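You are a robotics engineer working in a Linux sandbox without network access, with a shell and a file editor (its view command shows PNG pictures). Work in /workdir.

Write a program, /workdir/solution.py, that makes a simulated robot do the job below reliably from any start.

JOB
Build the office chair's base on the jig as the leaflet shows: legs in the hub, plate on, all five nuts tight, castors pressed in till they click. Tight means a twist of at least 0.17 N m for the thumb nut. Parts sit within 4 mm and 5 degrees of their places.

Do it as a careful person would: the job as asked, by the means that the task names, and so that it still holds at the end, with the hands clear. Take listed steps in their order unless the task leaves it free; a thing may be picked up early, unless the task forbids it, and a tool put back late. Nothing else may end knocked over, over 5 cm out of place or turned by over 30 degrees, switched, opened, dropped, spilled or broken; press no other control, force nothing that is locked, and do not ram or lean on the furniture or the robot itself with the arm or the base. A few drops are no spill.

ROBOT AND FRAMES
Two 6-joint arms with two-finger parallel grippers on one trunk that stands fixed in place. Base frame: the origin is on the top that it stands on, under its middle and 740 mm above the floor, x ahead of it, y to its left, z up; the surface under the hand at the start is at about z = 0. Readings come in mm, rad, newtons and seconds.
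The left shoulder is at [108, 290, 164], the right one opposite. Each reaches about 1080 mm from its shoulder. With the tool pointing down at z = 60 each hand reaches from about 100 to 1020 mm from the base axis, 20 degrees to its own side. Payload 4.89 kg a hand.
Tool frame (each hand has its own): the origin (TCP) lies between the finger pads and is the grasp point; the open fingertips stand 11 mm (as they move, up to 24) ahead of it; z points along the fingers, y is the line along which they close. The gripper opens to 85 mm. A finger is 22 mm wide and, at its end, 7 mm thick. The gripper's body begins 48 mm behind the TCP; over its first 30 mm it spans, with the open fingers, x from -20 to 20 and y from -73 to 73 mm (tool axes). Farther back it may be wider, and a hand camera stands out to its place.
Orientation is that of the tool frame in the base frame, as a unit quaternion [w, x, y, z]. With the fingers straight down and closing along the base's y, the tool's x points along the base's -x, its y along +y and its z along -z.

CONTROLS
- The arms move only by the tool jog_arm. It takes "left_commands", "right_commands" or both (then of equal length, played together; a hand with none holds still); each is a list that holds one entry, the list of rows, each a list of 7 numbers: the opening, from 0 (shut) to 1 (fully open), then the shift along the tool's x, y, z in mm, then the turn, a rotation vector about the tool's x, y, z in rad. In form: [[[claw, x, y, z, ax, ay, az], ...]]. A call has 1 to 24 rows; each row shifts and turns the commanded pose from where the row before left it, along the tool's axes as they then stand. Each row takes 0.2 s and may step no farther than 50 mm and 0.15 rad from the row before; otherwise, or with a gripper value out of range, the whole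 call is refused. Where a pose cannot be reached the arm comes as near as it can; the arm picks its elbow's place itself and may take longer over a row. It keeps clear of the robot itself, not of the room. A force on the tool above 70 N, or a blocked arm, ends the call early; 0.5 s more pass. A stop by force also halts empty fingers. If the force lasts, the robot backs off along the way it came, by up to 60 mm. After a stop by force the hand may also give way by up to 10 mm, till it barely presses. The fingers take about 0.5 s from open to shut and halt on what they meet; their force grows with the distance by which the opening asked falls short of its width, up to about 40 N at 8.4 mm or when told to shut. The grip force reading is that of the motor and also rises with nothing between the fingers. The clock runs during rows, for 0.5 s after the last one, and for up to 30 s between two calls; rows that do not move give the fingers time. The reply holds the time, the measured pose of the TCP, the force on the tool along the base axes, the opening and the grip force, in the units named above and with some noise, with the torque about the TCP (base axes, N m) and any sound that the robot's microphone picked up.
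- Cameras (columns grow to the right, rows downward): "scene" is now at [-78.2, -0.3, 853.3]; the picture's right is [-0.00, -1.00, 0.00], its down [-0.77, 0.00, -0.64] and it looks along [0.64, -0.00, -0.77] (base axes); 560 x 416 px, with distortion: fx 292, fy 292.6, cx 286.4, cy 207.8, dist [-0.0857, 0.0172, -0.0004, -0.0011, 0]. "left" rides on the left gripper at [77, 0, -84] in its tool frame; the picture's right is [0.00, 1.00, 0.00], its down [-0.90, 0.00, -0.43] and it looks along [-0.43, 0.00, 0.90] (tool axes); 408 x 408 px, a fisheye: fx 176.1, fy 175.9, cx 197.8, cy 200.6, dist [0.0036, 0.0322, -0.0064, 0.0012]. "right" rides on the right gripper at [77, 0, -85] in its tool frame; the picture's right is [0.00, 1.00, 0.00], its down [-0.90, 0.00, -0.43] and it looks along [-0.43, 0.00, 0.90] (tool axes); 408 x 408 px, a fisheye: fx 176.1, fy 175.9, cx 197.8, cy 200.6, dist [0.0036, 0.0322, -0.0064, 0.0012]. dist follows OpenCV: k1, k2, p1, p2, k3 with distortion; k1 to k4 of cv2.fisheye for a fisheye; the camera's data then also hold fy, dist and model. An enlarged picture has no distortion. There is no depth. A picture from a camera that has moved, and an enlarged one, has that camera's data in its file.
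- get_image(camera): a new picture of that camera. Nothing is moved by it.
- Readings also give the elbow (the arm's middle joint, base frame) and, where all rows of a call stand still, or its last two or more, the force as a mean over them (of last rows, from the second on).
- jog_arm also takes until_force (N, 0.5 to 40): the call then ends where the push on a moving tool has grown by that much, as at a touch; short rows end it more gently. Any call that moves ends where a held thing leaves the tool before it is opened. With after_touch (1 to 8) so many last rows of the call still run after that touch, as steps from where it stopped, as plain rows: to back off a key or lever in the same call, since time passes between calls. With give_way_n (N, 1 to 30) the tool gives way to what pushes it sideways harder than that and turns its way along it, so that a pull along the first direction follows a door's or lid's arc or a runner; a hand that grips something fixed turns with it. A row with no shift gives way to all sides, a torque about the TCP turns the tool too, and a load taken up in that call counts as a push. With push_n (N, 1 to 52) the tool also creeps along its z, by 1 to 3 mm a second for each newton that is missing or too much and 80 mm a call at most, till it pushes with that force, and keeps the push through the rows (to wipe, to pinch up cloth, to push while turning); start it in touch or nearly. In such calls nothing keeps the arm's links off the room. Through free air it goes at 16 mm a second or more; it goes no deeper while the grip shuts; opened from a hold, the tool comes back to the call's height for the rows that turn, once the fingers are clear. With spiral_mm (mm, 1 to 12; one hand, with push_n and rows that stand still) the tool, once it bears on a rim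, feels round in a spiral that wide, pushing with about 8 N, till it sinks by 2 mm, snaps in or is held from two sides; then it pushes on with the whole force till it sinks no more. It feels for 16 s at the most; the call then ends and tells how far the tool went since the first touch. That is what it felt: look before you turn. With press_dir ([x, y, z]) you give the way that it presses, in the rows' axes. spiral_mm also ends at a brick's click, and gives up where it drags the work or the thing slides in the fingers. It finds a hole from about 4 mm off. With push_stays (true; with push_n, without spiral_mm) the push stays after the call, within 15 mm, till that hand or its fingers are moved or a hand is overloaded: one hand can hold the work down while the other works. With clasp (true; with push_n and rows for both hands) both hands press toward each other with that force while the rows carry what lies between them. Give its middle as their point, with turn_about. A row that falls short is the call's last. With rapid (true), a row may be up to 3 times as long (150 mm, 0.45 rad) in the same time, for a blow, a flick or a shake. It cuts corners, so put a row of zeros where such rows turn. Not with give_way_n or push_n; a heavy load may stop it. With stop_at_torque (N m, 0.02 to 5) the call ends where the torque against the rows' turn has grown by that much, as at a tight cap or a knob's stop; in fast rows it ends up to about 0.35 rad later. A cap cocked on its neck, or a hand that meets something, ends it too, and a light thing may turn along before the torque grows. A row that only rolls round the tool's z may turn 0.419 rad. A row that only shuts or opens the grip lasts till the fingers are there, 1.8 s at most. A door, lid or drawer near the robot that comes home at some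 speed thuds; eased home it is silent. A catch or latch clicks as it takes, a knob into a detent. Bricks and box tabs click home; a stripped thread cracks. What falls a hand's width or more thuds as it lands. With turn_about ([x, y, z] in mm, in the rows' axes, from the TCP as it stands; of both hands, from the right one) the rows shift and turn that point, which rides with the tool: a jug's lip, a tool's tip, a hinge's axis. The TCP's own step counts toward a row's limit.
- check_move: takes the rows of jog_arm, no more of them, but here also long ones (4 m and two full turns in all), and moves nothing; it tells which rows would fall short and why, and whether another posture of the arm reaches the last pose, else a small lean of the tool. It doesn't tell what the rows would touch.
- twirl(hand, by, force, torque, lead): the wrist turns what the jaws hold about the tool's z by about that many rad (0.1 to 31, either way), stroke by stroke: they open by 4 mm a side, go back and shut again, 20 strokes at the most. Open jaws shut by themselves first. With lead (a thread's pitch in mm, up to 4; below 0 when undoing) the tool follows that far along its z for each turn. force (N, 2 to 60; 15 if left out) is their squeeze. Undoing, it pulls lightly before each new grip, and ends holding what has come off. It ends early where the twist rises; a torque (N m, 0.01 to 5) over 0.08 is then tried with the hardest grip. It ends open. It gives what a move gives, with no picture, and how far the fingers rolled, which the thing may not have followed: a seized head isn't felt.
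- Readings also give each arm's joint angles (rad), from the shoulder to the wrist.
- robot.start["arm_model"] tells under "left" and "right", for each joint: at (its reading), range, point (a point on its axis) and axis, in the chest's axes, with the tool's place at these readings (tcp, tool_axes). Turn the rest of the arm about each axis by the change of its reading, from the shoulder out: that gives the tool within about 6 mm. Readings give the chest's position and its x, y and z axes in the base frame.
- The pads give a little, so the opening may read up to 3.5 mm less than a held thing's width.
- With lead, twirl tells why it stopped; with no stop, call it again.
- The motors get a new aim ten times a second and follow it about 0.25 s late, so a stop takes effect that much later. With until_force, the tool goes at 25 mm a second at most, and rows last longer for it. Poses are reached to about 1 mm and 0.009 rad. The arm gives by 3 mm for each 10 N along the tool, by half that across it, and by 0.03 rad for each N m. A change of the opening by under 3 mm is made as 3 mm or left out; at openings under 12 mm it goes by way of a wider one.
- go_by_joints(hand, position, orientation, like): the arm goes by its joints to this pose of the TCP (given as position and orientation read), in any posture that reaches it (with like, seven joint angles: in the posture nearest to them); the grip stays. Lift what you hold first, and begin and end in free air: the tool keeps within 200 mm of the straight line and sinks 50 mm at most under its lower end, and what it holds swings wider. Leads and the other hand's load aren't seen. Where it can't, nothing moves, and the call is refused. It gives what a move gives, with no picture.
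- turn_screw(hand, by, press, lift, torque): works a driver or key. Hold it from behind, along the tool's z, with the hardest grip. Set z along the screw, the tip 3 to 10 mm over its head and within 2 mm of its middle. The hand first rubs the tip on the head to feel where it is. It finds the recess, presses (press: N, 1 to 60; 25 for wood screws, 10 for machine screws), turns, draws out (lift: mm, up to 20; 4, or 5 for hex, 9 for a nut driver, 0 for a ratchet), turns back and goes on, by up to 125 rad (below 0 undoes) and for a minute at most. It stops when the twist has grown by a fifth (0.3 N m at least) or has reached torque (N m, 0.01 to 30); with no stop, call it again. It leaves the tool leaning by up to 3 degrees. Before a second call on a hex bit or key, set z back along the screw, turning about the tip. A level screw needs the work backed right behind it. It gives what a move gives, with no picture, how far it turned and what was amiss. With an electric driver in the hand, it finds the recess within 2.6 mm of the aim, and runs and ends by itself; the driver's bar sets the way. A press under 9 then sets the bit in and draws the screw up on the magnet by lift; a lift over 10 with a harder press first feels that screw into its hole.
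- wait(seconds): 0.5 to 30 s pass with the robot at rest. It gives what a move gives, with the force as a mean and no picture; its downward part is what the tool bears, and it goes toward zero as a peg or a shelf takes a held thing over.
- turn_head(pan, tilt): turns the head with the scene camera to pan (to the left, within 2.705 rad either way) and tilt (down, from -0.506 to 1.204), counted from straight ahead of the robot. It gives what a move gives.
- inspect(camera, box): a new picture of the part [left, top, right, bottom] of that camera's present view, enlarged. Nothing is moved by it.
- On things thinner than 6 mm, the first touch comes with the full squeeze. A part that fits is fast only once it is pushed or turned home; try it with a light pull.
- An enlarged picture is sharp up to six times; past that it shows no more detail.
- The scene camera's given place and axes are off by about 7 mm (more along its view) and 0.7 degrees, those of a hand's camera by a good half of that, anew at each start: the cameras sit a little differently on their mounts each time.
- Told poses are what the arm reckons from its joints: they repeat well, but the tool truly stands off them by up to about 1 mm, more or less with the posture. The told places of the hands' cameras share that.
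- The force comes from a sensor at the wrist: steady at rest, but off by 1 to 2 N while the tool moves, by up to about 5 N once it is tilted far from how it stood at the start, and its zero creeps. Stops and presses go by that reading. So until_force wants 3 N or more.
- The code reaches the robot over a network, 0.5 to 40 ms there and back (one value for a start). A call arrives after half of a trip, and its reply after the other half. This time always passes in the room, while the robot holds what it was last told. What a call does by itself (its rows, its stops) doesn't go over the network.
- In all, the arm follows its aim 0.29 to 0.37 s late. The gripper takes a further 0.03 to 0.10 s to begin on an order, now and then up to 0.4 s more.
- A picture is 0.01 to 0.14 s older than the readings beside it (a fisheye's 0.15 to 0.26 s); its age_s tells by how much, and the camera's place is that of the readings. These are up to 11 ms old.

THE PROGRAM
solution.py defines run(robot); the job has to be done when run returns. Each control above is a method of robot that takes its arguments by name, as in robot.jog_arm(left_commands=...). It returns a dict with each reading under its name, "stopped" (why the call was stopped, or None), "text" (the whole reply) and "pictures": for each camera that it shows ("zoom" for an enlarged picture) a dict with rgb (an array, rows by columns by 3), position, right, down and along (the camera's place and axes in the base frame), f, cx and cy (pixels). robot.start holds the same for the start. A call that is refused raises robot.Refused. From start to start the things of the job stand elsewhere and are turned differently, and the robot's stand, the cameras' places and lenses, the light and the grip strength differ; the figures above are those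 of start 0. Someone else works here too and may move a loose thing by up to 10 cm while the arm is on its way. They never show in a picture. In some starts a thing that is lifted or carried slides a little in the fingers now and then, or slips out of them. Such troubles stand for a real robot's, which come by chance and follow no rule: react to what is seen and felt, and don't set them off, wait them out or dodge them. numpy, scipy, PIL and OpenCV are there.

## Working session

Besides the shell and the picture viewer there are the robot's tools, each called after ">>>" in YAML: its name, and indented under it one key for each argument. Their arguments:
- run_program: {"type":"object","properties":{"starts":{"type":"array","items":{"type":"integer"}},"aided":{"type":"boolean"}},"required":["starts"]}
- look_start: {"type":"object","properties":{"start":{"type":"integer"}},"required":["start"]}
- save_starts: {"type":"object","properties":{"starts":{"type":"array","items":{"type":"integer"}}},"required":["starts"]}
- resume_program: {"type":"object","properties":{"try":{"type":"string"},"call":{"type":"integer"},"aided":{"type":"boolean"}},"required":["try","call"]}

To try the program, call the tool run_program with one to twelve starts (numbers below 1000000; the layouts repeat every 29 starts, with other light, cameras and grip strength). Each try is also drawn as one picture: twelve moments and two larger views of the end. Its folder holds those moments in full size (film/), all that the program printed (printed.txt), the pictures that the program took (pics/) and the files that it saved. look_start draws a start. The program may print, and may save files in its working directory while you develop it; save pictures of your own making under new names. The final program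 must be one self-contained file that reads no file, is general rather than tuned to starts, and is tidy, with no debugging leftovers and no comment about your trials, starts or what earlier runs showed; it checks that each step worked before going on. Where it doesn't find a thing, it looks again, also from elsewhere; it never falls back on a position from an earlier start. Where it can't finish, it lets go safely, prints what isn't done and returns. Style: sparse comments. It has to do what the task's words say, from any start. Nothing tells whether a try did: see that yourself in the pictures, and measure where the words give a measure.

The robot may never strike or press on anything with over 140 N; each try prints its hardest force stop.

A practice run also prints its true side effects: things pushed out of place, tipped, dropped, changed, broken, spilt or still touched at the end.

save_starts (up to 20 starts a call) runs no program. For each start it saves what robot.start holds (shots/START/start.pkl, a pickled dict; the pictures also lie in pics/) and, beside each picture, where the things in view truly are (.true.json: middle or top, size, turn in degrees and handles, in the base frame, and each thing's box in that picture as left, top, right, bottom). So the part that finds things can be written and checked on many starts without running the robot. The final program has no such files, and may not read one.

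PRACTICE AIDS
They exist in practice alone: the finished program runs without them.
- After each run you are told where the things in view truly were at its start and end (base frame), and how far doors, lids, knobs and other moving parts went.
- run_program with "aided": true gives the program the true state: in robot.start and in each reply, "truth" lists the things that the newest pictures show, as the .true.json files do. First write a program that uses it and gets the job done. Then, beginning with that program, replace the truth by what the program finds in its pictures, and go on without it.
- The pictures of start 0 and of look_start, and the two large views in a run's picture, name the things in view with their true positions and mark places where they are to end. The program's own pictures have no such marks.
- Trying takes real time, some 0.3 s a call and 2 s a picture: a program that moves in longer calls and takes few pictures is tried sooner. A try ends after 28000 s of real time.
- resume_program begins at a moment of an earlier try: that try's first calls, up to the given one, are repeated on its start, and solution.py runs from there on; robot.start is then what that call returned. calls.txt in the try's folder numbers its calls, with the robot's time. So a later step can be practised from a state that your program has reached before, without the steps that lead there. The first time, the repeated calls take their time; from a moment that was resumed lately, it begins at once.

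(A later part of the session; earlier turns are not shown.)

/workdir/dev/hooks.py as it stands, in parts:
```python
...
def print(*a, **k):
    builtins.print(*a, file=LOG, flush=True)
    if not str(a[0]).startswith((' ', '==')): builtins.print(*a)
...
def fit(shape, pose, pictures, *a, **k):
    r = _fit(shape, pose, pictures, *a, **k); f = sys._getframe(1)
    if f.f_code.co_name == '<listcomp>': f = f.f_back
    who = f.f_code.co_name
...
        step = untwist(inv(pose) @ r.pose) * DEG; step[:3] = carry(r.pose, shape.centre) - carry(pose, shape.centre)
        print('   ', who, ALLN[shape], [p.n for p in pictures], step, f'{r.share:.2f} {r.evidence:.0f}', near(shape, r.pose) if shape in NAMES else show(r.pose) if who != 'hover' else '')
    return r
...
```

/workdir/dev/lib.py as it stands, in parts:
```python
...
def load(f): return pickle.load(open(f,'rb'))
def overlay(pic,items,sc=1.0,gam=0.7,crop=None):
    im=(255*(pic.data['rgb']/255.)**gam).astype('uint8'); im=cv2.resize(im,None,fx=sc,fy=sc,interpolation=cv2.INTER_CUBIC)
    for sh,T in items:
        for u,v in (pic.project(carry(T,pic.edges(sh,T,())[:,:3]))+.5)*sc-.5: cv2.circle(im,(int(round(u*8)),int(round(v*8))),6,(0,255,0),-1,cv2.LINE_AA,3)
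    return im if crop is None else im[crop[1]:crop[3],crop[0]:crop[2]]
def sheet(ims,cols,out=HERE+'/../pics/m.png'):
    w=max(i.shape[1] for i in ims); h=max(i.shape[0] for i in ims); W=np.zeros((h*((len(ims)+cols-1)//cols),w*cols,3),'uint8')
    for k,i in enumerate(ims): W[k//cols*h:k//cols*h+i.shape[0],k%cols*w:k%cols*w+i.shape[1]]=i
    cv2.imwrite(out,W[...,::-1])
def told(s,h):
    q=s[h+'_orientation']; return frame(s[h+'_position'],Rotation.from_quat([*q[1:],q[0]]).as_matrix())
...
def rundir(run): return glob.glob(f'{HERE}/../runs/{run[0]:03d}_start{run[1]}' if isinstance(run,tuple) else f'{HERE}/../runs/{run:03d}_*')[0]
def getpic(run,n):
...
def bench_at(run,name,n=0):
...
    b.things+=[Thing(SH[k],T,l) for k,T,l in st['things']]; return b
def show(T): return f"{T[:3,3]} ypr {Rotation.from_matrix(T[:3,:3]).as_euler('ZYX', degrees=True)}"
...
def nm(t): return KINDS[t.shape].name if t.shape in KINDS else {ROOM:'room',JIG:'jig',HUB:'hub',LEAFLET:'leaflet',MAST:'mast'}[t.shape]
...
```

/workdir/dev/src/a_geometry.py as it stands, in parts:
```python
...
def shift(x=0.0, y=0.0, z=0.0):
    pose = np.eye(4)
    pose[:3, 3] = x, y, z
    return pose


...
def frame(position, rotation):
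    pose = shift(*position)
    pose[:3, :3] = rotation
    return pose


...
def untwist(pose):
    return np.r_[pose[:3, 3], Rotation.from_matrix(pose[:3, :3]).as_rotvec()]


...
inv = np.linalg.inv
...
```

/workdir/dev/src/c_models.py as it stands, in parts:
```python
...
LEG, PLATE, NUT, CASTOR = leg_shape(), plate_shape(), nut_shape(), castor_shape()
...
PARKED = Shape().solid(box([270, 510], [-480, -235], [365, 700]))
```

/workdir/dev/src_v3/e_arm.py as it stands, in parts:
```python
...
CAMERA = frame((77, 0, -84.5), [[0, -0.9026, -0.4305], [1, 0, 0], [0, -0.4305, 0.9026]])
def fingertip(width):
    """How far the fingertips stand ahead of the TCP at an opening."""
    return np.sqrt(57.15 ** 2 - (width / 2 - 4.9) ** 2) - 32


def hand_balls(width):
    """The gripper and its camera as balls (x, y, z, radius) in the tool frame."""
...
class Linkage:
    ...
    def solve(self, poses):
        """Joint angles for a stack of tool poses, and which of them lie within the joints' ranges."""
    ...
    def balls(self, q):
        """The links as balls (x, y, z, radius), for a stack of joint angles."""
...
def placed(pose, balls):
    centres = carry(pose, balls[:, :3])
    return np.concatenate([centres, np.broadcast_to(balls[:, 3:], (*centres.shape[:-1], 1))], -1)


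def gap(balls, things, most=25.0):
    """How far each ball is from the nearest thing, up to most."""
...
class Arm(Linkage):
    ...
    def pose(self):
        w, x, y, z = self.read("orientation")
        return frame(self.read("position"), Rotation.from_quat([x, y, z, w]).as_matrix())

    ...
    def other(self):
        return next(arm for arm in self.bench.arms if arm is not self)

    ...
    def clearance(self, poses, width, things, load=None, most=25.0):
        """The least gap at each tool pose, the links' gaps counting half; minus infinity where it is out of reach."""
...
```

```bash
cd /workdir/dev; cat hooks.py lib.py build.py notwirl.py ed.py
```

```text
# ---- dev hooks
import pickle, time, base64, zlib, sys, traceback
np.set_printoptions(precision=1, suppress=True, linewidth=220)
import builtins, warnings
warnings.simplefilter('ignore')
LOG = open('log.txt', 'w')
def print(*a, **k):
    builtins.print(*a, file=LOG, flush=True)
    if not str(a[0]).startswith((' ', '==')): builtins.print(*a)
_call = Bench.call
NCALL = [0]
VERBOSE = [False]
DEG = np.array([1, 1, 1, 57.3, 57.3, 57.3])
T0 = time.time()
def call(self, control, **a):
    try: r = _call(self, control, **a)
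    finally: NCALL[0] += 1
    if r.get('stopped') or r.get('heard') or 'push_n' in a or control == 'twirl' or VERBOSE[0] and control not in ('inspect', 'get_image'):
        side = 'left' if ('left_commands' in a or a.get('hand') == 'left' or a.get('camera') == 'left') else 'right'
        extra = [l[:150] for l in r['text'].split('\n') if not l.startswith(('left_', 'right_', 'chest', 'head', 'time:', 'truth', 'left joints allow', 'right joints allow'))]
        extra = [l.replace('the force on the tool changed by as much as was asked', 'TOUCH').split('; the commanded')[0] for l in extra]
        g = self.reading
        print(f"    #{NCALL[0]} t={r['time']} {control} {({k: v for k, v in a.items() if 'commands' not in k and k != 'press_dir'})} p={g[side+'_position']} F={g[side+'_ft_force']} w={g[side+'_gripper_width']} g={g[side+'_grasp_force']} {extra}")
    return r
Bench.call = call
_pic = Picture.__init__
def pinit(self, data, mount, balls):
    _pic(self, data, mount, balls); self.n = NCALL[0]
    d = dict(data); d['rgb'] = cv2.imencode('.jpg', d['rgb'], [cv2.IMWRITE_JPEG_QUALITY, 98])[1]
    pickle.dump((d, mount, balls), open(f'p{NCALL[0]:04d}.pkl', 'wb'))
Picture.__init__ = pinit
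NAMES = {LEG: 'leg', PLATE: 'plate', NUT: 'nut', CASTOR: 'castor'}
ALLN = {**NAMES, HUB: 'hub', LEAFLET: 'leaflet', JIG: 'jig'}
def show(T): return f"{T[:3,3]} ypr {Rotation.from_matrix(T[:3,:3]).as_euler('ZYX', degrees=True)}"
def checkpoint(j, label):
    b = j.bench; parts = [t for t in b.things if t.shape in NAMES]
    st = dict(hub=b.hub.pose, leaflet=b.leaflet.pose, home=j.leaflet_home, left=len(j.steps), mounts=[a.mount for a in b.arms], n=NCALL[0],
              lenses={h: (b.lenses[h]['cx'], b.lenses[h]['cy'], b.lenses[h]['f']) for h in ('left', 'right')},
              things=[(NAMES[t.shape], t.pose, t.loose) for t in parts],
              dislikes=[(a.side, NAMES[s], k, j.dislikes[a, g]) for a in b.arms for s in NAMES for k, g in enumerate(GRASPS[s]) if j.dislikes[a, g]],
              arms=[(a.claw, a.aim, parts.index(a.load) if a.load in parts else None, a.hold) for a in b.arms])
    pickle.dump(st, open(f'cp_{label}.pkl', 'wb'))
def restore(j):
    b = j.bench; st = pickle.loads(zlib.decompress(base64.b64decode(STATE))); NCALL[0] = st['n']; shapes = {v: k for k, v in NAMES.items()}
    b.set_hub(st['hub']); b.leaflet.pose = st['leaflet']; j.leaflet_home = st['home']; del j.steps[:len(j.steps) - st['left']]
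    ts = [Thing(shapes[n], T, l) for n, T, l in st['things']]; b.things += ts
    b.lenses = {h: dict(cx=c[0], cy=c[1], f=c[2], rgb=range(408)) for h, c in st['lenses'].items()}
    for side, s, k, v in st['dislikes']: j.dislikes[getattr(b, side), GRASPS[shapes[s]][k]] = v
    for a, m, (claw, aim, load, hold) in zip(b.arms, st['mounts'], st['arms']):
        a.mount, a.claw, a.aim, a.hold = m, claw, aim, hold; a.load = None if load is None else ts[load]
        if a.load: a.grasp = Grasp(inv(hold), a.width, 0)
BENCH = [None]
def near(shape, pose):
    c = carry(pose, shape.centre); ts = [t for t in BENCH[0].reading.get('truth', []) if ALLN.get(shape, '?') in t['name']]
    if not ts: return ''
    t = min(ts, key=lambda t: norm(t['centre'] - c))
    return f"| est-true {c - t['centre']} yaw {t['yaw']} tilt {t['tilt']}"
_rec = Bench.recognise
def rec(self, kind, point, pictures, scenery):
    t0 = time.time(); r = _rec(self, kind, point, pictures, scenery); pose, share, ev = r
    print('    recognise', kind.name, [p.n for p in pictures], '->', show(pose), f'{share:.2f} {ev:.0f}', near(kind.shape, pose), f'{time.time()-t0:.1f}s'); return r
Bench.recognise = rec
_fit = fit
def fit(shape, pose, pictures, *a, **k):
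    r = _fit(shape, pose, pictures, *a, **k); f = sys._getframe(1)
    if f.f_code.co_name == '<listcomp>': f = f.f_back
    who = f.f_code.co_name
    if who in ('fitted', 'study', 'glance', 'measure_hold', 'hover', 'tighten', 'find_leaflet', 'calibrate', 'confirm'):
        step = untwist(inv(pose) @ r.pose) * DEG; step[:3] = carry(r.pose, shape.centre) - carry(pose, shape.centre)
        print('   ', who, ALLN[shape], [p.n for p in pictures], step, f'{r.share:.2f} {r.evidence:.0f}', near(shape, r.pose) if shape in NAMES else show(r.pose) if who != 'hover' else '')
    return r
def logged(cls, method, text=lambda *a: '', after=None):
    f = getattr(cls, method)
    def g(*a, **k):
        print(f'  {method} #{NCALL[0]}', text(*a)); r = f(*a, **k)
        if after: print('   ->', after(r, *a))
        return r
    setattr(cls, method, g)
def about_move(j):
    m = j.move
    return '' if m is None else f'cost {m.cost:.1f} w {m.grasp.width} g {show(m.grasp.pose)} to {"table" if m.place.base is None else "seat"} {show(m.place.pose)}'
logged(Hands, 'take', lambda j, arm, thing, grasp: f'{arm.side} {name(thing)} at {thing.centre} {about_move(j)}', lambda r, j, arm, *a: f'width {arm.width}')
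logged(Hands, 'insert', after=lambda r, j, arm, place: f'depth {untwist(inv(place.pose) @ arm.pose @ arm.hold) * DEG}')
for m in ('set_down', 'press_home', 'tighten', 'slide_leaflet'): logged(Hands, m)
logged(Job, 'lay_down')
logged(Hands, 'look_at', lambda j, p, d: f'{p} {d}')
logged(Job, 'put_aside', lambda j, t: f'{name(t)} {t.centre}')
logged(Job, 'make_room', lambda j, m, *a: f'cost {m.cost:.1f}')
_attempt = Job.attempt
def attempt(self, label, *a):
    checkpoint(self, label.replace(' ', '')); b = self.bench
    print(f'== {label} call {NCALL[0]} t={b.reading["time"]} real {time.time()-T0:.0f} missing', [b.missing(k) for k in KINDS.values()], flush=True)
    if STOP and label.startswith(STOP): return False
    return _attempt(self, label, *a)
Job.attempt = attempt
_init = Job.__init__
def init(self, robot):
    _init(self, robot); BENCH[0] = self.bench
    if STATE: restore(self)
Job.__init__ = init
STOP = None
import glob,pickle,sys,time,os
HERE=os.path.dirname(os.path.abspath(__file__))
exec(compile(''.join(open(f).read() for f in sorted(glob.glob(HERE+'/src/[a-z]_*.py'))),'allsrc','exec'))
np.set_printoptions(precision=2,suppress=True,linewidth=190)
sys.path.insert(0,HERE+'/..')
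def load(f): return pickle.load(open(f,'rb'))
def overlay(pic,items,sc=1.0,gam=0.7,crop=None):
    im=(255*(pic.data['rgb']/255.)**gam).astype('uint8'); im=cv2.resize(im,None,fx=sc,fy=sc,interpolation=cv2.INTER_CUBIC)
    for sh,T in items:
        for u,v in (pic.project(carry(T,pic.edges(sh,T,())[:,:3]))+.5)*sc-.5: cv2.circle(im,(int(round(u*8)),int(round(v*8))),6,(0,255,0),-1,cv2.LINE_AA,3)
    return im if crop is None else im[crop[1]:crop[3],crop[0]:crop[2]]
def sheet(ims,cols,out=HERE+'/../pics/m.png'):
    w=max(i.shape[1] for i in ims); h=max(i.shape[0] for i in ims); W=np.zeros((h*((len(ims)+cols-1)//cols),w*cols,3),'uint8')
    for k,i in enumerate(ims): W[k//cols*h:k//cols*h+i.shape[0],k%cols*w:k%cols*w+i.shape[1]]=i
    cv2.imwrite(out,W[...,::-1])
def told(s,h):
    q=s[h+'_orientation']; return frame(s[h+'_position'],Rotation.from_quat([*q[1:],q[0]]).as_matrix())
def jq(s,h): return np.delete(s[h+'_joint angles'],2)[None]
def robot_balls(s):
    out=[]
    for h in('left','right'):
        b=hand_balls(s[h+'_gripper_width']); out+=[Linkage(h).balls(jq(s,h))[0],np.c_[carry(told(s,h),b[:,:3]),b[:,3]]]
    return np.vstack(out)
def true_things(n):
    import json; out={}
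    for c in ('scene','left','right'):
        for t in json.load(open(f'{HERE}/../shots/{n}/pics/000_{c}.true.json'))['things']: out[(t['name'],tuple(t['centre']))]=t
    return [out[k] for k in sorted(out)]
def true_hub(n):
    L=[t['centre'] for t in true_things(n) if t['name']=='base leg']; return np.array([min(l[0] for l in L)+195,L[0][1]+401,62])
class FakeRobot:
    def __init__(s,n): s.start=load(f'{HERE}/../shots/{n}/start.pkl')
def rundir(run): return glob.glob(f'{HERE}/../runs/{run[0]:03d}_start{run[1]}' if isinstance(run,tuple) else f'{HERE}/../runs/{run:03d}_*')[0]
def getpic(run,n):
    d,m,b=load(f'{rundir(run)}/p{n:04d}.pkl'); d['rgb']=cv2.imdecode(d['rgb'],1); return Picture(d,m,b)
SH={'leg':LEG,'plate':PLATE,'nut':NUT,'castor':CASTOR}
def bench_at(run,name,n=0):
    st=load(f'{rundir(run)}/cp_{name}.pkl'); b=Bench(FakeRobot(n)); b.set_hub(st['hub']); b.leaflet.pose=st['leaflet']
    b.things+=[Thing(SH[k],T,l) for k,T,l in st['things']]; return b
def show(T): return f"{T[:3,3]} ypr {Rotation.from_matrix(T[:3,:3]).as_euler('ZYX', degrees=True)}"
def maskim(b,p):
    cells,seen,col=b.patches(p); im=255*(sample(p.data['rgb'],p.project(cells))/255)**.7*np.where(seen,1,.4)[...,None]
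    for k,c in((NUTS,(255,0,255)),(PLATES,(255,255,0)),(CASTORS,(0,255,255))): im[col[k]]=im[col[k]]*.6+np.array(c)*.4
    return im.astype('uint8')[::-1,::-1]
def true_bench(n):
    b=Bench(FakeRobot(n)); b.set_hub(shift(*true_hub(n))); b.leaflet.pose=load(HERE+'/leaflets.pkl')[n]
    for t in true_things(n):
        c=shift(*t['centre'])@turn('z',t['yaw'])
        if 'leg' in t['name']: sh,T=LEG,shift(t['centre'][0],t['centre'][1]-151,53.3)@turn('z',90)@turn('y',9.7)
        elif 'plate' in t['name']: sh,T=PLATE,c@turn('z',-18)@shift(z=-8.5)
        elif 'nut' in t['name']: sh,T=NUT,c@shift(z=-10.5)
        else: sh=CASTOR; T=c@(turn('x',90) if t['tilt']>60 else turn('y',t['tilt']))@shift(*-CASTOR.centre)
        b.things.append(Thing(sh,T,True))
    return b
def nm(t): return KINDS[t.shape].name if t.shape in KINDS else {ROOM:'room',JIG:'jig',HUB:'hub',LEAFLET:'leaflet',MAST:'mast'}[t.shape]
def why(arm,shape,poses,things,top=3):
    out=[]
    for P in poses:
      for g in GRASPS[shape]:
        T=P@g.pose
        if 180-lean(T)>78: continue
        M=np.array([shift(z=up)@T@shift(z=-back) for back,up in ((0,0),(BACK,0),(0,BACK),(BACK/2,0),(0,BACK/2))])
        q,ok=arm.solve(M)
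        if not ok.all(): continue
        out.append((arm.clearance(M,g.width+PLAY,things,most=20.).min(),M,g,q))
    out.sort(key=lambda o:-o[0]); print('  ',arm.side,len(out),'reachable')
    for c,M,g,q in out[:top]:
        res=[]
        for t in things:
            A=arm.balls(q); Hn=placed(M,hand_balls(g.width+PLAY))
            ga=gap(A.reshape(-1,4),[t]).reshape(A.shape[:2]); gh=gap(Hn.reshape(-1,4),[t]).reshape(Hn.shape[:2])
            if ga.min()<6: res.append((nm(t),'arm',round(ga.min()),tuple(map(int,np.unravel_index(ga.argmin(),ga.shape)))))
            if gh.min()<3: res.append((nm(t),'hand',round(gh.min()),tuple(map(int,np.unravel_index(gh.argmin(),gh.shape)))))
        print('     ',round(c,1),'w',g.width,'z',M[0][:3,2],'q',q[0],res)
import glob,sys,base64,zlib
src=''.join(open(f).read() for f in sorted(glob.glob('/workdir/dev/src/[a-z]_*.py')))
args=sys.argv[1:]
if args and args[0]!='final':
    src+=open('/workdir/dev/hooks.py').read()
    cp=[a for a in args if a.endswith('.pkl')]
    src+='\nSTATE = %r\n'%(base64.b64encode(zlib.compress(open(cp[0],'rb').read())) if cp else None)
    for a in args:
        if a.endswith('.py'): src+=open(a).read()
compile(src,'s','exec'); open('/workdir/solution.py','w').write(src); print(len(src.split('\n')),'lines')
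Hands.tighten = lambda *a: None
def sub(f,a,b):
    f='/workdir/dev/src/'+f; s=open(f).read(); assert s.count(a)==1,(f,s.count(a),a); open(f,'w').write(s.replace(a,b))
def between_(f,a,b,new):
    f='/workdir/dev/src/'+f; s=open(f).read(); i=s.index(a); j=s.index(b,i); open(f,'w').write(s[:i]+new+s[j:])
```

```bash
cd /workdir/runs; ls 023_start4 | grep -v '^p[0-9]' | tr '\n' ' '; echo; grep -n -v '^    #' 023_start4/log.txt | sed -n '/== castor 5/,$p' | cut -c1-260 | head -50
```

```text
calls.txt cp_castor1.pkl cp_castor2.pkl cp_castor3.pkl cp_castor4.pkl cp_castor5.pkl cp_clampplate.pkl cp_findingthejig.pkl cp_leg1.pkl cp_leg2.pkl cp_leg3.pkl cp_leg4.pkl cp_leg5.pkl cp_thumbnut1.pkl cp_thumbnut2.pkl cp_thumbnut3.pkl cp_thumbnut4.pkl cp_thumbnut5.pkl cp_tidyingup.pkl film film.png log.txt pics printed.txt solution.py 
368:== castor 5 call 538 t=1809.5 real 2356 missing [0, 0, 0, 0]
369:castor 5: the left arm has no clear way
370:castor 5: the left arm has no clear way
371:castor 5: the left arm has no clear way
372:castor 5: the left arm has no clear way
373:castor 5: the left arm has no clear way
374:castor 5: the left arm has no clear way
375:castor 5: the left arm has no clear way
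376:== tidying up call 542 t=1815.1 real 2368 missing [0, 0, 0, 0]
377:  slide_leaflet #542 
378:  take #542 left leaflet at [ 357.2 -123.6  131.6] 
379:tidying up: the left arm has no clear way
380:  slide_leaflet #542 
381:  take #542 left leaflet at [ 357.2 -123.6  131.6] 
382:tidying up: the left arm has no clear way
383:  slide_leaflet #542 
384:  take #542 left leaflet at [ 357.2 -123.6  131.6] 
385:tidying up: the left arm has no clear way
386:  slide_leaflet #542 
387:  take #542 left leaflet at [ 357.2 -123.6  131.6] 
388:tidying up: the left arm has no clear way
389:  slide_leaflet #542 
390:  take #542 left leaflet at [ 357.2 -123.6  131.6] 
391:tidying up: the left arm has no clear way
392:  slide_leaflet #542 
393:  take #542 left leaflet at [ 357.2 -123.6  131.6] 
394:tidying up: the left arm has no clear way
395:  slide_leaflet #542 
396:  take #542 left leaflet at [ 357.2 -123.6  131.6] 
397:tidying up: the left arm has no clear way
398:Not done: castor 5, tidying up
```

```bash
cd /workdir/runs; sed -n '/== leg 3/,$p' 023_start13/log.txt | cut -c1-280 | head -50
```

```text
== leg 3 call 114 t=232.3 real 421 missing [0, 0, 0, 0]
  make_room #114 cost inf
  slide_leaflet #114 
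  take #114 left leaflet at [ 274.2 -121.2  131.6] 
   -> width 2.8
leg 3: the left arm has no clear way
leg 3: the left arm has no clear way
leg 3: the left arm has no clear way
leg 3: the left arm has no clear way
leg 3: the left arm has no clear way
leg 3: the left arm has no clear way
leg 3: the left arm has no clear way
== tidying up call 126 t=265.9 real 466 missing [0, 0, 0, 0]
  slide_leaflet #126 
  take #126 left leaflet at [ 273.2 -322.1  132.6] 
   -> width 2.8
    find_leaflet leaflet [140, 143] [ 0.7 -6.   0.1 -0.  -0.1 -0.8] 0.72 35 [ 366.1 -132.6    0.2] ypr [-7.  -0.1 -0. ]
Not done: leg 3, leg 4, leg 5, clamp plate, thumb nut 1, thumb nut 2, thumb nut 3, thumb nut 4, thumb nut 5, castor 1, castor 2, castor 3, castor 4, castor 5
```

```bash
cd /workdir/runs; sed -n '/== castor 4/,/== castor 5/p' 023_start4/log.txt | cut -c1-250 | head -70; tail -8 023_start4/calls.txt | cut -c1-300; sed -n 112,130p 023_start13/calls.txt | cut -c1-200
```

```text
== castor 4 call 489 t=1700.0 real 2215 missing [0, 0, 0, 0]
    study castor [493, 495] [ 1.1 -0.5  0.2  0.3  0.2  0. ] 0.81 150 | est-true [-0.2 -0.1  1.1] yaw -127.0 tilt 90
    recognise castor [493, 495] -> [377.1 303.4  25.2] ypr [-127.1    0.1   90.2] 0.82 151 | est-true [-0.2 -0.1  1.1] yaw -127.0 tilt 90 4.2s
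  take #495 left castor at [349.8 298.9  25.1] cost 14.0 w 57 g [20.  7. 25.] ypr [ 90. -60.   0.] to table [ 573.2 -322.8   24. ] ypr [ 0.  0. 90.]
    glance castor [497] [ 0.6 -0.3  0.  -0.1 -0.2 -0.1] 0.87 71 | est-true [ 0.4 -0.4  1.1] yaw -127.0 tilt 90
   -> width 57.2
  set_down #500 
    fitted castor [504] [-0.5 -0.8 -0.1 -0.3 -0.6  0.4] 0.87 63 | est-true [ 0.1 -0.4  1.4] yaw 0.0 tilt 90
    #505 t=1736.3 jog_arm {'until_force': 4} p=[593.7, -347.6, 32.9] F=[0.7, -1.8, -0.1] w=57.2 g=37.6 ['stopped in row 13 (left hand): TOUCH']
    study castor [512, 514] [-0.1  0.4 -1.5  0.2  0.6  0.1] 0.83 151 | est-true [ 0.1 -0.   0.3] yaw 0.0 tilt 90
    recognise castor [512, 514] -> [ 573.  -323.1   24.2] ypr [ 0.3 -0.3 90. ] 0.84 155 | est-true [0.1 0.  0.3] yaw 0.0 tilt 90 3.9s
  take #514 right castor at [ 593.1 -342.    24.3] cost 4.7 w 57 g [20.   7.8 31.1] ypr [ -90.  -75. -180.] to seat [ 510.1 -153.8   82.7] ypr [-144.    0.    0.]
    glance castor [516] [-0.4 -0.2 -0.1  0.1 -0.1 -0.2] 0.91 104 | est-true [-0.3 -0.2  0.2] yaw 0.0 tilt 90
   -> width 57.2
  insert #519 
    fitted castor [522] [ 0.3 -0.2 -0.4  0.  -0.5 -0.1] 0.75 62 | est-true [ 0.1 -0.6  0.9] yaw -144.0 tilt 0
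    hover leg [522] [ 0.4 -0.1 -0.   0.  -0.  -0.4] 0.66 6 | est-true [-0.  -0.1  1.8] yaw -144.0 tilt 0
    #524 t=1780.7 jog_arm {'until_force': 5} p=[498.1, -171.3, 116.3] F=[1.8, -1.9, 3.1] w=57.2 g=37.5 ['stopped in row 12 (right hand): TOUCH']
   -> depth [-0.1 -0.3  2.1  0.2 -0.2  0. ]
    glance castor [527] [ 0.2  0.3  1.9  0.  -0.6  0.1] 0.80 76 | est-true [ 0.1 -0.3  0.6] yaw -144.0 tilt 0
  take #527 left castor at [ 493.9 -165.6  101.7] cost 0.3 w 48.0 g [10.   0.  42.6] ypr [180.  15. 180.] to table [ 510.1 -153.8   82.7] ypr [-144.    0.    0.]
    glance castor [530] [-0.8 -0.3  0.7 -0.   0.1  0. ] 0.54 15 | est-true [-0.8 -0.9 -0.6] yaw -144.0 tilt 0
   -> width 48.0
  press_home #532 
    #533 t=1800.7 jog_arm {'push_n': 16} p=[502.2, -160.2, 125.0] F=[0.0, 0.2, 15.6] w=48.0 g=36.8 []
    #534 t=1802.6 jog_arm {'push_n': 20} p=[502.3, -160.2, 124.8] F=[-1.2, 0.4, 19.5] w=48.0 g=37.9 []
    #535 t=1804.5 jog_arm {'push_n': 24} p=[502.7, -160.2, 124.0] F=[-2.5, 0.5, 24.1] w=48.0 g=38.0 ['heard: snap']
    #536 t=1806.3 jog_arm {'push_n': 2} p=[502.4, -159.8, 124.2] F=[3.0, -1.9, 1.5] w=48.0 g=37.3 []
== castor 5 call 538 t=1809.5 real 2356 missing [0, 0, 0, 0]
535 1804.5 s jog_arm
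536 1806.3 s jog_arm
537 1807.4 s jog_arm
538 1809.5 s jog_arm
539 1813.8 s jog_arm
540 1815.1 s jog_arm
541 1815.2 s get_image
542 1815.3 s inspect
112 230.2 s jog_arm
113 232.3 s jog_arm
114 232.3 s inspect
115 239.3 s jog_arm
116 244.9 s jog_arm
117 246.3 s jog_arm
118 247.6 s jog_arm
119 250.4 s jog_arm
120 251.7 s jog_arm
121 252.6 s jog_arm
122 258.0 s jog_arm
123 261.9 s jog_arm
124 262.7 s jog_arm
125 263.8 s jog_arm
126 265.9 s jog_arm
127 272.1 s jog_arm
128 274.9 s jog_arm
129 276.2 s jog_arm
130 277.0 s jog_arm
```

```bash
cd /workdir/dev; cat > t22.py <<'E'
from lib import *
for run,name in (((23,4),'tidyingup'),((23,13),'tidyingup')):
    st=load(f'{rundir(run)}/cp_{name}.pkl'); b=bench_at(run,name)
    print(run,'hub',show(b.hub.pose),'leaflet',show(b.leaflet.pose))
    for a,(claw,aim,l,h) in zip(b.arms,st['arms']):
        q,ok=a.solve(aim[None]); print(a.side,claw,show(aim),q,ok,a.clearance(aim[None],85*claw,b.things))
        for t in b.things+[a.other.parked]:
            ga=gap(a.balls(q)[0],[t]); gh=gap(placed(aim,hand_balls(85*claw)),[t])
            if ga.min()<24 or gh.min()<24: print('    ',nm(t) if t.shape is not PARKED else 'parked',ga.min(),ga.argmin(),gh.min(),gh.argmin())
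E
python3 t22.py
```

```text
(23, 4) hub [714.87  -5.04  62.  ] ypr [0.01 0.   0.  ] leaflet [ 452.52 -117.79    0.48] ypr [ 3.56 -0.22 -0.06]
left 1.0 [847.14 172.03 140.06] ypr [ -0.11   0.11 180.  ] [[ 0.14  0.88  0.83  1.71  1.57 -3.  ]] [False] [-inf]
     castor 25.0 0 22.098375608116772 24
right 0.8141176470588236 [ 406.92 -303.39  388.33] ypr [177.14   0.   180.  ] [[-0.05 -0.35  1.75  1.4   1.57 -0.  ]] [ True] [25.]
(23, 13) hub [ 615.44 -105.75   62.  ] ypr [-0.12  0.    0.  ] leaflet [ 367.74 -333.7     1.34] ypr [-6.71 -0.12 -0.21]
left 0.4470588235294118 [ 197.23 -287.75  300.5 ] ypr [-112.99  -25.75 -145.91] [[1.26 0.3  1.68 2.68 1.76 2.5 ]] [ True] [8.36]
     mast 20.727479305432865 21 25.0 0
right 1.0 [ 405.82 -302.64  388.23] ypr [ 177.02    0.23 -179.95] [[-0.05 -0.35  1.75  1.4   1.57  0.  ]] [ True] [25.]
```

```bash
cd /workdir/runs; sed -n '/== castor 4/,/== tidying/p' 023_start2/log.txt | cut -c1-250 | head -60
```

```text
== castor 4 call 467 t=1586.7 real 2153 missing [0, 0, 0, 0]
    study castor [470, 472] [ 0.2  0.2 -1.4  0.1 -0.  -0.4] 0.81 149 | est-true [-0.3  0.5  1.4] yaw 91.0 tilt 90
    recognise castor [470, 472] -> [810.1 206.1  25.4] ypr [91.1  0.1 90.2] 0.81 147 | est-true [-0.3  0.5  1.3] yaw 91.0 tilt 90 4.7s
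  take #472 left castor at [828.7 226.5  25.4] cost 12.4 w 53.5 g [23.6  7.6 37.5] ypr [-35.2 -29.8 109.3] to seat [409.3 193.8  82.7] ypr [-126.    0.    0.]
    glance castor [476] [-0.2  0.2  0.1 -0.3 -0.2 -0.1] 0.88 97 | est-true [-0.5  0.7  1.4] yaw 91.0 tilt 90
   -> width 53.2
  insert #479 
    fitted castor [483] [-0.4 -0.6  1.1  0.8 -0.6 -0.5] 0.23 -49 | est-true [ 11.5 -14.5   1.6] yaw -126.0 tilt 0
    fitted castor [483] [-0.3  1.4 -0.5 -0.5  0.5 -0.1] 0.32 -21 | est-true [16.5 -2.8 -7.4] yaw -126.0 tilt 0
    fitted castor [483] [ 0.1 -0.2  0.   0.   0.1 -0.1] 0.29 -34 | est-true [-3.4 -7.3  3.1] yaw -126.0 tilt 0
    fitted castor [483] [-0.   0.5 -0.3  0.7  0.1  0.3] 0.23 -32 | est-true [  5.  -19.6   6.7] yaw -126.0 tilt 0
    fitted castor [483] [-0.1 -1.6  0.9  0.5  0.4  0.6] 0.24 -43 | est-true [ -3.9 -10.2   5. ] yaw -126.0 tilt 0
castor 4: the castor does not show clearly in the fingers
  lay_down #483 
    #486 t=1641.6 jog_arm {'until_force': 4} p=[821.0, 490.1, 48.9] F=[0.8, 0.3, 1.4] w=53.2 g=45.7 ['stopped in row 9 (left hand): TOUCH']
  look_at #488 [840.8 475.8   0. ] 300
    study castor [493, 495] [-1.3 -0.1 -4.4  1.5 -1.  -0.6] 0.25 -88 | est-true [ 6.2 -2.5 12.9] yaw 0.0 tilt 90
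    recognise castor [493, 495] -> [789.  530.4  25.5] ypr [ 0.6 -0.6 90.1] 0.88 174 | est-true [-0.8  0.7  1.7] yaw 0.0 tilt 90 3.5s
  take #495 left castor at [809.2 511.7  25.7] cost 9.8 w 57 g [20.  7. 33.] ypr [ -90.  -60. -180.] to seat [409.3 193.8  82.7] ypr [-126.    0.    0.]
    glance castor [498] [-0.1 -0.2 -0.4 -0.2 -0.3 -0.5] 0.93 112 | est-true [-0.9  0.5  1.3] yaw 0.0 tilt 90
   -> width 57.2
  insert #501 
    fitted castor [505] [-1.1  0.9  0.8  0.2 -0.5 -0.5] 0.83 72 | est-true [-0.2  0.3  1.4] yaw -127.0 tilt 0
    hover leg [505] [ 1.  -1.4 -0.   0.  -0.   0. ] 0.74 14 | est-true [-0.2 -0.3  1.8] yaw 144.0 tilt 0
    #507 t=1686.9 jog_arm {'until_force': 5} p=[404.0, 173.0, 137.1] F=[1.1, 0.4, 1.2] w=57.2 g=45.6 ['stopped in row 5 (left hand): TOUCH']
    #508 t=1693.2 jog_arm {'push_n': 11, 'spiral_mm': 4} p=[406.4, 172.1, 117.2] F=[1.3, 0.5, 1.9] w=57.2 g=45.1 ['the left tool went since the first touch: [2.3, -0.9, -19.7]', 'stopped in row 6 (left hand): it sank and bears again, or is held from 
   -> depth [-0.9  1.7  2.4 -0.4  0.1  0.3]
    study castor [513, 516] [ 2.1 -0.6  2.7  0.2  0.5  0.4] 0.84 131 | est-true [-0.4  0.1  1.4] yaw -126.0 tilt 0
    recognise castor [513, 516] -> [411.4 193.5  85.6] ypr [-125.7    0.5    0.2] 0.85 134 | est-true [-0.4  0.1  1.4] yaw -126.0 tilt 0 8.1s
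  take #516 left castor at [399.5 177.  104.4] cost 0.0 w 48.0 g [12.   0.  42.9] ypr [180.   0. 180.] to seat [ 409.2 -103.7   82.7] ypr [-144.    0.    0.]
    glance castor [518] [-0.5  0.1  0.2  0.  -0.  -0.2] 0.86 68 | est-true [-1.1  0.1  1.6] yaw -126.0 tilt 0
   -> width 48.1
  insert #521 
    fitted castor [523] [ 0.1  0.7 -0.8 -0.   0.3  0.2] 0.34 -21 | est-true [ 0.5  0.6 11.5] yaw -145.0 tilt 0
    fitted castor [523] [-1.3  0.  -1.  -0.1  1.4 -0.3] 0.64 22 | est-true [0.8 1.1 2.8] yaw -145.0 tilt 0
    fitted castor [523] [-0.3  0.7  0.9  0.2  0.8 -0.4] 0.66 26 | est-true [-1.4 -0.5  2.4] yaw -145.0 tilt 0
    fitted castor [523] [-1.  -0.3 -1.2  0.5  0.6 -0.5] 0.61 19 | est-true [-1.7 -1.1  5.6] yaw -145.0 tilt 0
    fitted castor [523] [ 0.7  1.1  0.2  0.1  0.5 -0.6] 0.50 6 | est-true [-4.6 -3.  -2. ] yaw -145.0 tilt 0
    fitted castor [525] [ 0.5  0.5 -0.4  0.   1.2  0.1] 0.73 40 | est-true [-1.1 -0.3  1.8] yaw -144.0 tilt 7
    hover leg [525] [ 0.6  0.2  0.   0.   0.  -0.1] 0.92 36 | est-true [0.3 0.3 1.9] yaw -144.0 tilt 0
    #527 t=1732.3 jog_arm {'until_force': 5} p=[398.8, -112.6, 157.2] F=[0.3, 0.3, 1.0] w=48.1 g=45.5 ['stopped in row 6 (left hand): TOUCH']
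    #528 t=1738.2 jog_arm {'push_n': 11, 'spiral_mm': 4} p=[397.6, -115.3, 148.3] F=[0.7, 1.4, 1.1] w=48.1 g=45.7 ['the left tool went since the first touch: [-1.0, -2.7, -8.7]', 'stopped in row 6 (left hand): it sank and bears again, or is held from
    fitted castor [529] [ 0.1 -0.2  0.1  0.1  1.2 -0. ] 0.75 43 | est-true [-0.9 -0.1  1.5] yaw -144.0 tilt 5
    fitted castor [532] [ 0.4  0.5  0.2 -0.   1.9  0.3] 0.79 47 | est-true [-0.6  0.2  1.6] yaw -144.0 tilt 4
    hover leg [532] [ 1.6  0.6  0.  -0.   0.  -0. ] 0.95 34 | est-true [0.3 0.7 1.9] yaw -144.0 tilt 0
    #534 t=1744.2 jog_arm {'until_force': 5} p=[400.8, -111.9, 157.9] F=[-0.4, 0.1, 0.2] w=48.1 g=45.2 ['stopped in row 5 (left hand): TOUCH']
    #535 t=1763.0 jog_arm {'push_n': 11, 'spiral_mm': 4} p=[397.0, -107.3, 139.4] F=[3.3, -11.3, 5.7] w=48.1 g=45.4 ['the left tool went since the first touch: [-3.5, 5.1, -0.3]']
   -> depth [-0.9 -3.9  3.3  1.5 -0.4  0.6]
    glance castor [538] [-1.2  2.1  0.5 -0.8 -0.1 -1.1] 0.58 21 | est-true [-1.2 -1.3 -0.8] yaw -144.0 tilt 0
  take #538 left castor at [ 393.  -115.5  101.7] cost 0.0 w 48.0 g [12.   0.  42.9] ypr [180.   0. 180.] to table [ 409.2 -103.7   82.7] ypr [-144.    0.    0.]
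    glance castor [540] [-0.7  0.8  0.1 -1.  -0.   1.6] 0.41 -11 | est-true [-0.7 -2.7 -1.2] yaw -144.0 tilt 0
castor 4: the castor is no longer where it was
  look_at #540 [ 400.  -110.2    0. ] 300
    study castor [547, 549] [0.  3.2 2.4 0.3 0.8 0.5] 0.80 115 | est-true [-0.  -0.3  1.1] yaw -144.0 tilt 0
    recognise castor [547, 549] -> [ 384.  -113.4    8.1] ypr [-36.  -87.   66.6] 0.41 -5 | est-true [-24.5 -11.7 -74.5] yaw -144.0 tilt 0 5.9s
  take #549 left castor at [ 393.  -115.5  101.7] cost 0.3 w 48.0 g [10.   0.  42.6] ypr [180.  15. 180.] to table [ 409.2 -103.7   82.7] ypr [-144.    0.    0.]
    glance castor [552] [-0.5  1.2 -0.2 -0.3  0.1  0.3] 0.35 -19 | est-true [-0.5 -2.2 -1.5] yaw -144.0 tilt 0
castor 4: the castor is no longer where it was
  look_at #552 [ 411.9 -102.3    0. ] 300
    study castor [560, 562] [-0.1  3.2  2.6  0.4  0.8  0.4] 0.79 113 | est-true [-0.1 -0.3  1.3] yaw -144.0 tilt 0
```

```bash
cd /workdir/runs; sed -n '/== castor 3/,/== tidying/p' 023_start9/log.txt | cut -c1-250 | head -50
```

```text
== castor 3 call 455 t=1637.0 real 2090 missing [0, 0, 0, 0]
  make_room #455 cost 19.0
    study castor [460, 462] [ 0.2 -0.   0.1  0.3  0.   0.2] 0.86 166 | est-true [ 0.4 -0.9  0.8] yaw 123.0 tilt 90
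    recognise castor [460, 462] -> [877.3 309.7  24.9] ypr [123.    0.1 -90. ] 0.85 163 | est-true [ 0.4 -0.9  0.8] yaw 123.0 tilt 90 5.2s
  take #462 left castor at [850.4 316.1  24.8] cost 18.8 w 53.5 g [18.7 -8.5 33.1] ypr [-25.  -52.3 -69.7] to table [925.1 481.6  24. ] ypr [ 60.   0. -90.]
    glance castor [464] [ 0.5  0.2  0.2  0.  -0.1  0. ] 0.91 89 | est-true [ 0.9 -0.7  1. ] yaw 123.0 tilt 90
   -> width 53.2
  set_down #467 
    fitted castor [470] [-1.2 -0.2  0.5 -0.8 -0.7 -0.4] 0.90 73 | est-true [ 0.9 -0.3  1.6] yaw 61.0 tilt 90
    #471 t=1679.2 jog_arm {'until_force': 4} p=[907.0, 515.2, 33.7] F=[-0.6, -0.7, 3.0] w=53.2 g=43.5 ['stopped in row 13 (left hand): TOUCH']
    study castor [476, 478] [ 0.4  0.2  0.1 -0.1 -0.1 -0.3] 0.80 138 | est-true [ 1.  -0.6  0.8] yaw 118.0 tilt 90
    recognise castor [476, 478] -> [769.5 299.8  24.7] ypr [117.9  -0.3  90.2] 0.80 135 | est-true [ 1.  -0.6  0.8] yaw 118.0 tilt 90 5.4s
  take #478 left castor at [777.  326.4  24.8] cost 9.2 w 53.5 g [25.1  6.2 38.6] ypr [ 129.3   23.9 -116.3] to seat [793.7 285.8  82.7] ypr [72.  0.  0.]
    glance castor [480] [ 0.2  0.2 -0.1 -0.  -0.1 -0.2] 0.82 76 | est-true [ 1.1 -0.3  0.7] yaw 118.0 tilt 90
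   -> width 53.2
  insert #483 
    fitted castor [487] [-0.6 -0.8  0.3  3.1  1.6  1.1] 0.38 -20 | est-true [-1.3  1.6 -1. ] yaw 72.0 tilt 1
    fitted castor [487] [ 0.4 -0.2  0.1  1.   0.4  0.3] 0.36 -20 | est-true [16.  -6.8 -3.6] yaw 72.0 tilt 1
    fitted castor [487] [ 0.6 -0.2 -0.1  0.1 -1.2  0.7] 0.38 -14 | est-true [ 9.  -5.7 -4.6] yaw 72.0 tilt 1
    fitted castor [487] [ 0.9 -1.   0.5 -1.   0.1 -0.5] 0.31 -33 | est-true [20.9 -6.9 -1.7] yaw 72.0 tilt 1
    fitted castor [487] [ 1.4 -0.4  0.9 -1.7 -0.6 -0.7] 0.35 -24 | est-true [16.7 -4.9 -1.4] yaw 72.0 tilt 1
castor 3: the castor does not show clearly in the fingers
  lay_down #487 
    #490 t=1729.7 jog_arm {'until_force': 4} p=[749.1, 513.6, 31.2] F=[0.8, -0.1, 4.4] w=53.2 g=43.7 ['stopped in row 14 (left hand): TOUCH']
  look_at #492 [777.1 492.9   0. ] 300
    study castor [497, 499] [-2.  -0.3 -0.5  0.2  0.4 -0.2] 0.85 163 | est-true [ 0.  -0.1  0.5] yaw 1.0 tilt 90
    recognise castor [497, 499] -> [721.8 551.7  24.7] ypr [ 0.6  0.2 90.4] 0.85 165 | est-true [ 0.  -0.1  0.5] yaw 1.0 tilt 90 3.9s
  take #499 left castor at [742.  532.9  24.5] cost 5.7 w 53.5 g [23.6  6.2 40.1] ypr [ 119.8   35.4 -135.3] to seat [793.7 285.8  82.7] ypr [72.  0.  0.]
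    glance castor [501] [ 0.5 -0.6 -0.2  0.   0.1  0.3] 0.81 72 | est-true [ 0.5 -0.6  0.2] yaw 1.0 tilt 90
   -> width 53.2
  insert #504 
    fitted castor [507] [-0.1 -0.7  1.6  2.3  1.3  3. ] 0.79 42 | est-true [-0.5  1.7  0.1] yaw 72.0 tilt 1
    hover leg [507] [ 1.  -1.1 -0.   0.  -0.  -0.3] 0.90 41 | est-true [0.4 0.3 1.8] yaw 71.0 tilt 0
    #509 t=1767.6 jog_arm {'until_force': 5} p=[796.4, 310.0, 126.0] F=[-3.5, -2.7, -2.4] w=53.2 g=43.5 ['stopped in row 11 (left hand): TOUCH']
   -> depth [-0.6 -1.5  5.   0.4  0.3 -0.6]
    glance castor [512] [ 0.6  0.5  0.9  4.3 -0.9 -0.6] 0.54 9 | est-true [-2.6  2.4 -0.4] yaw 69.0 tilt 0
  take #512 left castor at [799.9 304.9 101.7] cost 0.0 w 48.0 g [12.   0.  42.9] ypr [180.   0. 180.] to table [793.7 285.8  82.7] ypr [72.  0.  0.]
    glance castor [515] [ 1.3  0.2  0.3 -0.  -0.1  0.1] 0.39 -10 | est-true [-1.8  2.1 -1. ] yaw 69.0 tilt 0
castor 3: the castor is no longer where it was
  look_at #515 [797.5 297.7   0. ] 300
    study castor [521, 523] [ 2.2  0.3 -4.4  0.1 -7.   0.6] 0.36 -38 | est-true [-1.   2.2 -5.7] yaw 69.0 tilt 0
    recognise castor [521, 523] -> [795.8 282.8  86.1] ypr [69.6  2.6  0. ] 0.73 103 | est-true [ 0.  -0.7  1.2] yaw 69.0 tilt 0 6.4s
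  take #523 left castor at [799.9 304.9 101.7] cost 0.3 w 48.0 g [10.   0.  42.6] ypr [180.  15. 180.] to table [793.7 285.8  82.7] ypr [72.  0.  0.]
    glance castor [525] [ 1.5 -0.7 -0.2  0.4  0.1 -0.5] 0.33 -22 | est-true [-1.6  1.2 -1.5] yaw 69.0 tilt 0
castor 3: the castor is no longer where it was
  look_at #525 [792.7 283.    0. ] 300
    study castor [530, 532] [ 2.2 -0.3 -3.2 -0.5 -5.1  0.5] 0.34 -44 | est-true [-0.9  1.6 -4.5] yaw 69.0 tilt 0
    recognise castor [530, 532] -> [796.4 286.9  83. ] ypr [69.4 -4.6  0.8] 0.72 99 | est-true [0.1 1.  0.5] yaw 69.0 tilt 0 6.9s
  take #532 left castor at [799.9 304.9 101.7] cost 0.3 w 48.0 g [14.   0.  42.6] ypr [180. -15. 180.] to table [793.7 285.8  82.7] ypr [72.  0.  0.]
    glance castor [534] [ 1.8  0.1  0.1  0.  -0.  -0.2] 0.36 -18 | est-true [-1.4  1.9 -1.2] yaw 69.0 tilt 0
```

```bash
cd /workdir/dev; cat > t23.py <<'E'
from lib import *
ims=[]
for run,n in (((23,2),483),((23,2),523),((23,2),540),((23,9),487),((23,9),507),((23,9),515)):
    p=getpic(run,n); ims.append(overlay(p,[],1.0))
sheet(ims,3)
E
python3 t23.py
```

```text
(no output)
```

View /workdir/pics/m.png

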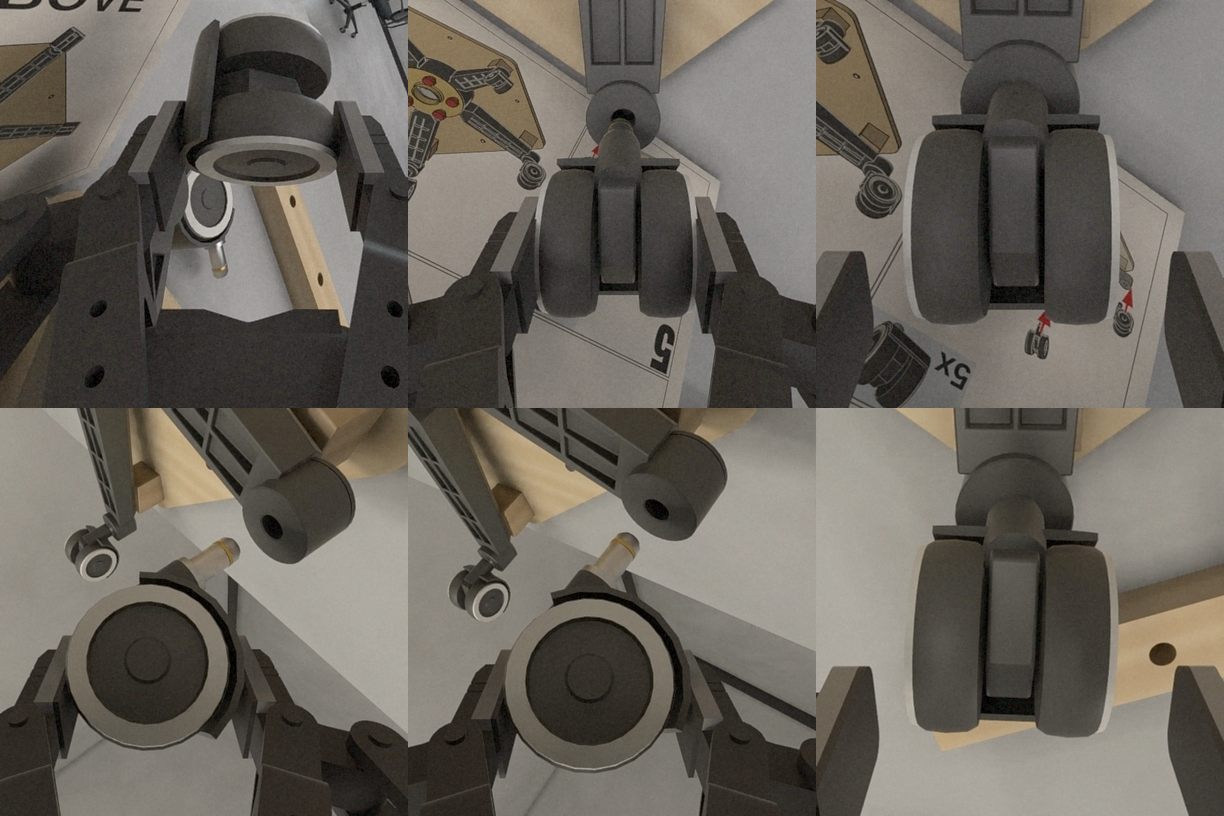

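```bash
cd /workdir/dev; cat > t23.py <<'E'
from lib import *
ims=[]
def tool_of(p): return p.told@inv(CAMERA)
def gr(w,pos,ypr): return frame(pos,Rotation.from_euler('ZYX',ypr,degrees=True).as_matrix())
for run,n,g,w in (((23,2),483,gr(53.5,(23.6,7.6,37.5),(-35.2,-29.8,109.3)),53.2),((23,9),487,gr(53.5,(25.1,6.2,38.6),(129.3,23.9,-116.3)),53.2),((23,9),507,gr(53.5,(23.6,6.2,40.1),(119.8,35.4,-135.3)),53.2)):
    p=getpic(run,n); T=tool_of(p)@inv(g); ims.append(overlay(p,[(CASTOR,T)],1.3))
    pads=tool_of(p)@shift(z=fingertip(w)-12)
    r=fit(CASTOR,T,[p],(4,1,4,3,6,3),(6,4,3,1.5,0.8),pivot=pads); print(r.share,r.evidence,untwist(inv(pads)@r.pose@inv(T)@pads)*[1,1,1,57.3,57.3,57.3]); ims.append(overlay(p,[(CASTOR,r.pose)],1.3))
sheet(ims[::2]+ims[1::2],3)
E
python3 t23.py
```

```text
0.3254944682121277 -28.324775045922895 [-0.7   1.61 -0.82 -1.13 -3.35  1.65]
0.8007567524909973 57.38754799302625 [ 0.34 -1.5   1.   -0.5  -0.5  -2.92]
0.8645314574241638 67.38203033473799 [ 0.07 -1.62  0.18 -0.65 -0.18 -1.96]
```

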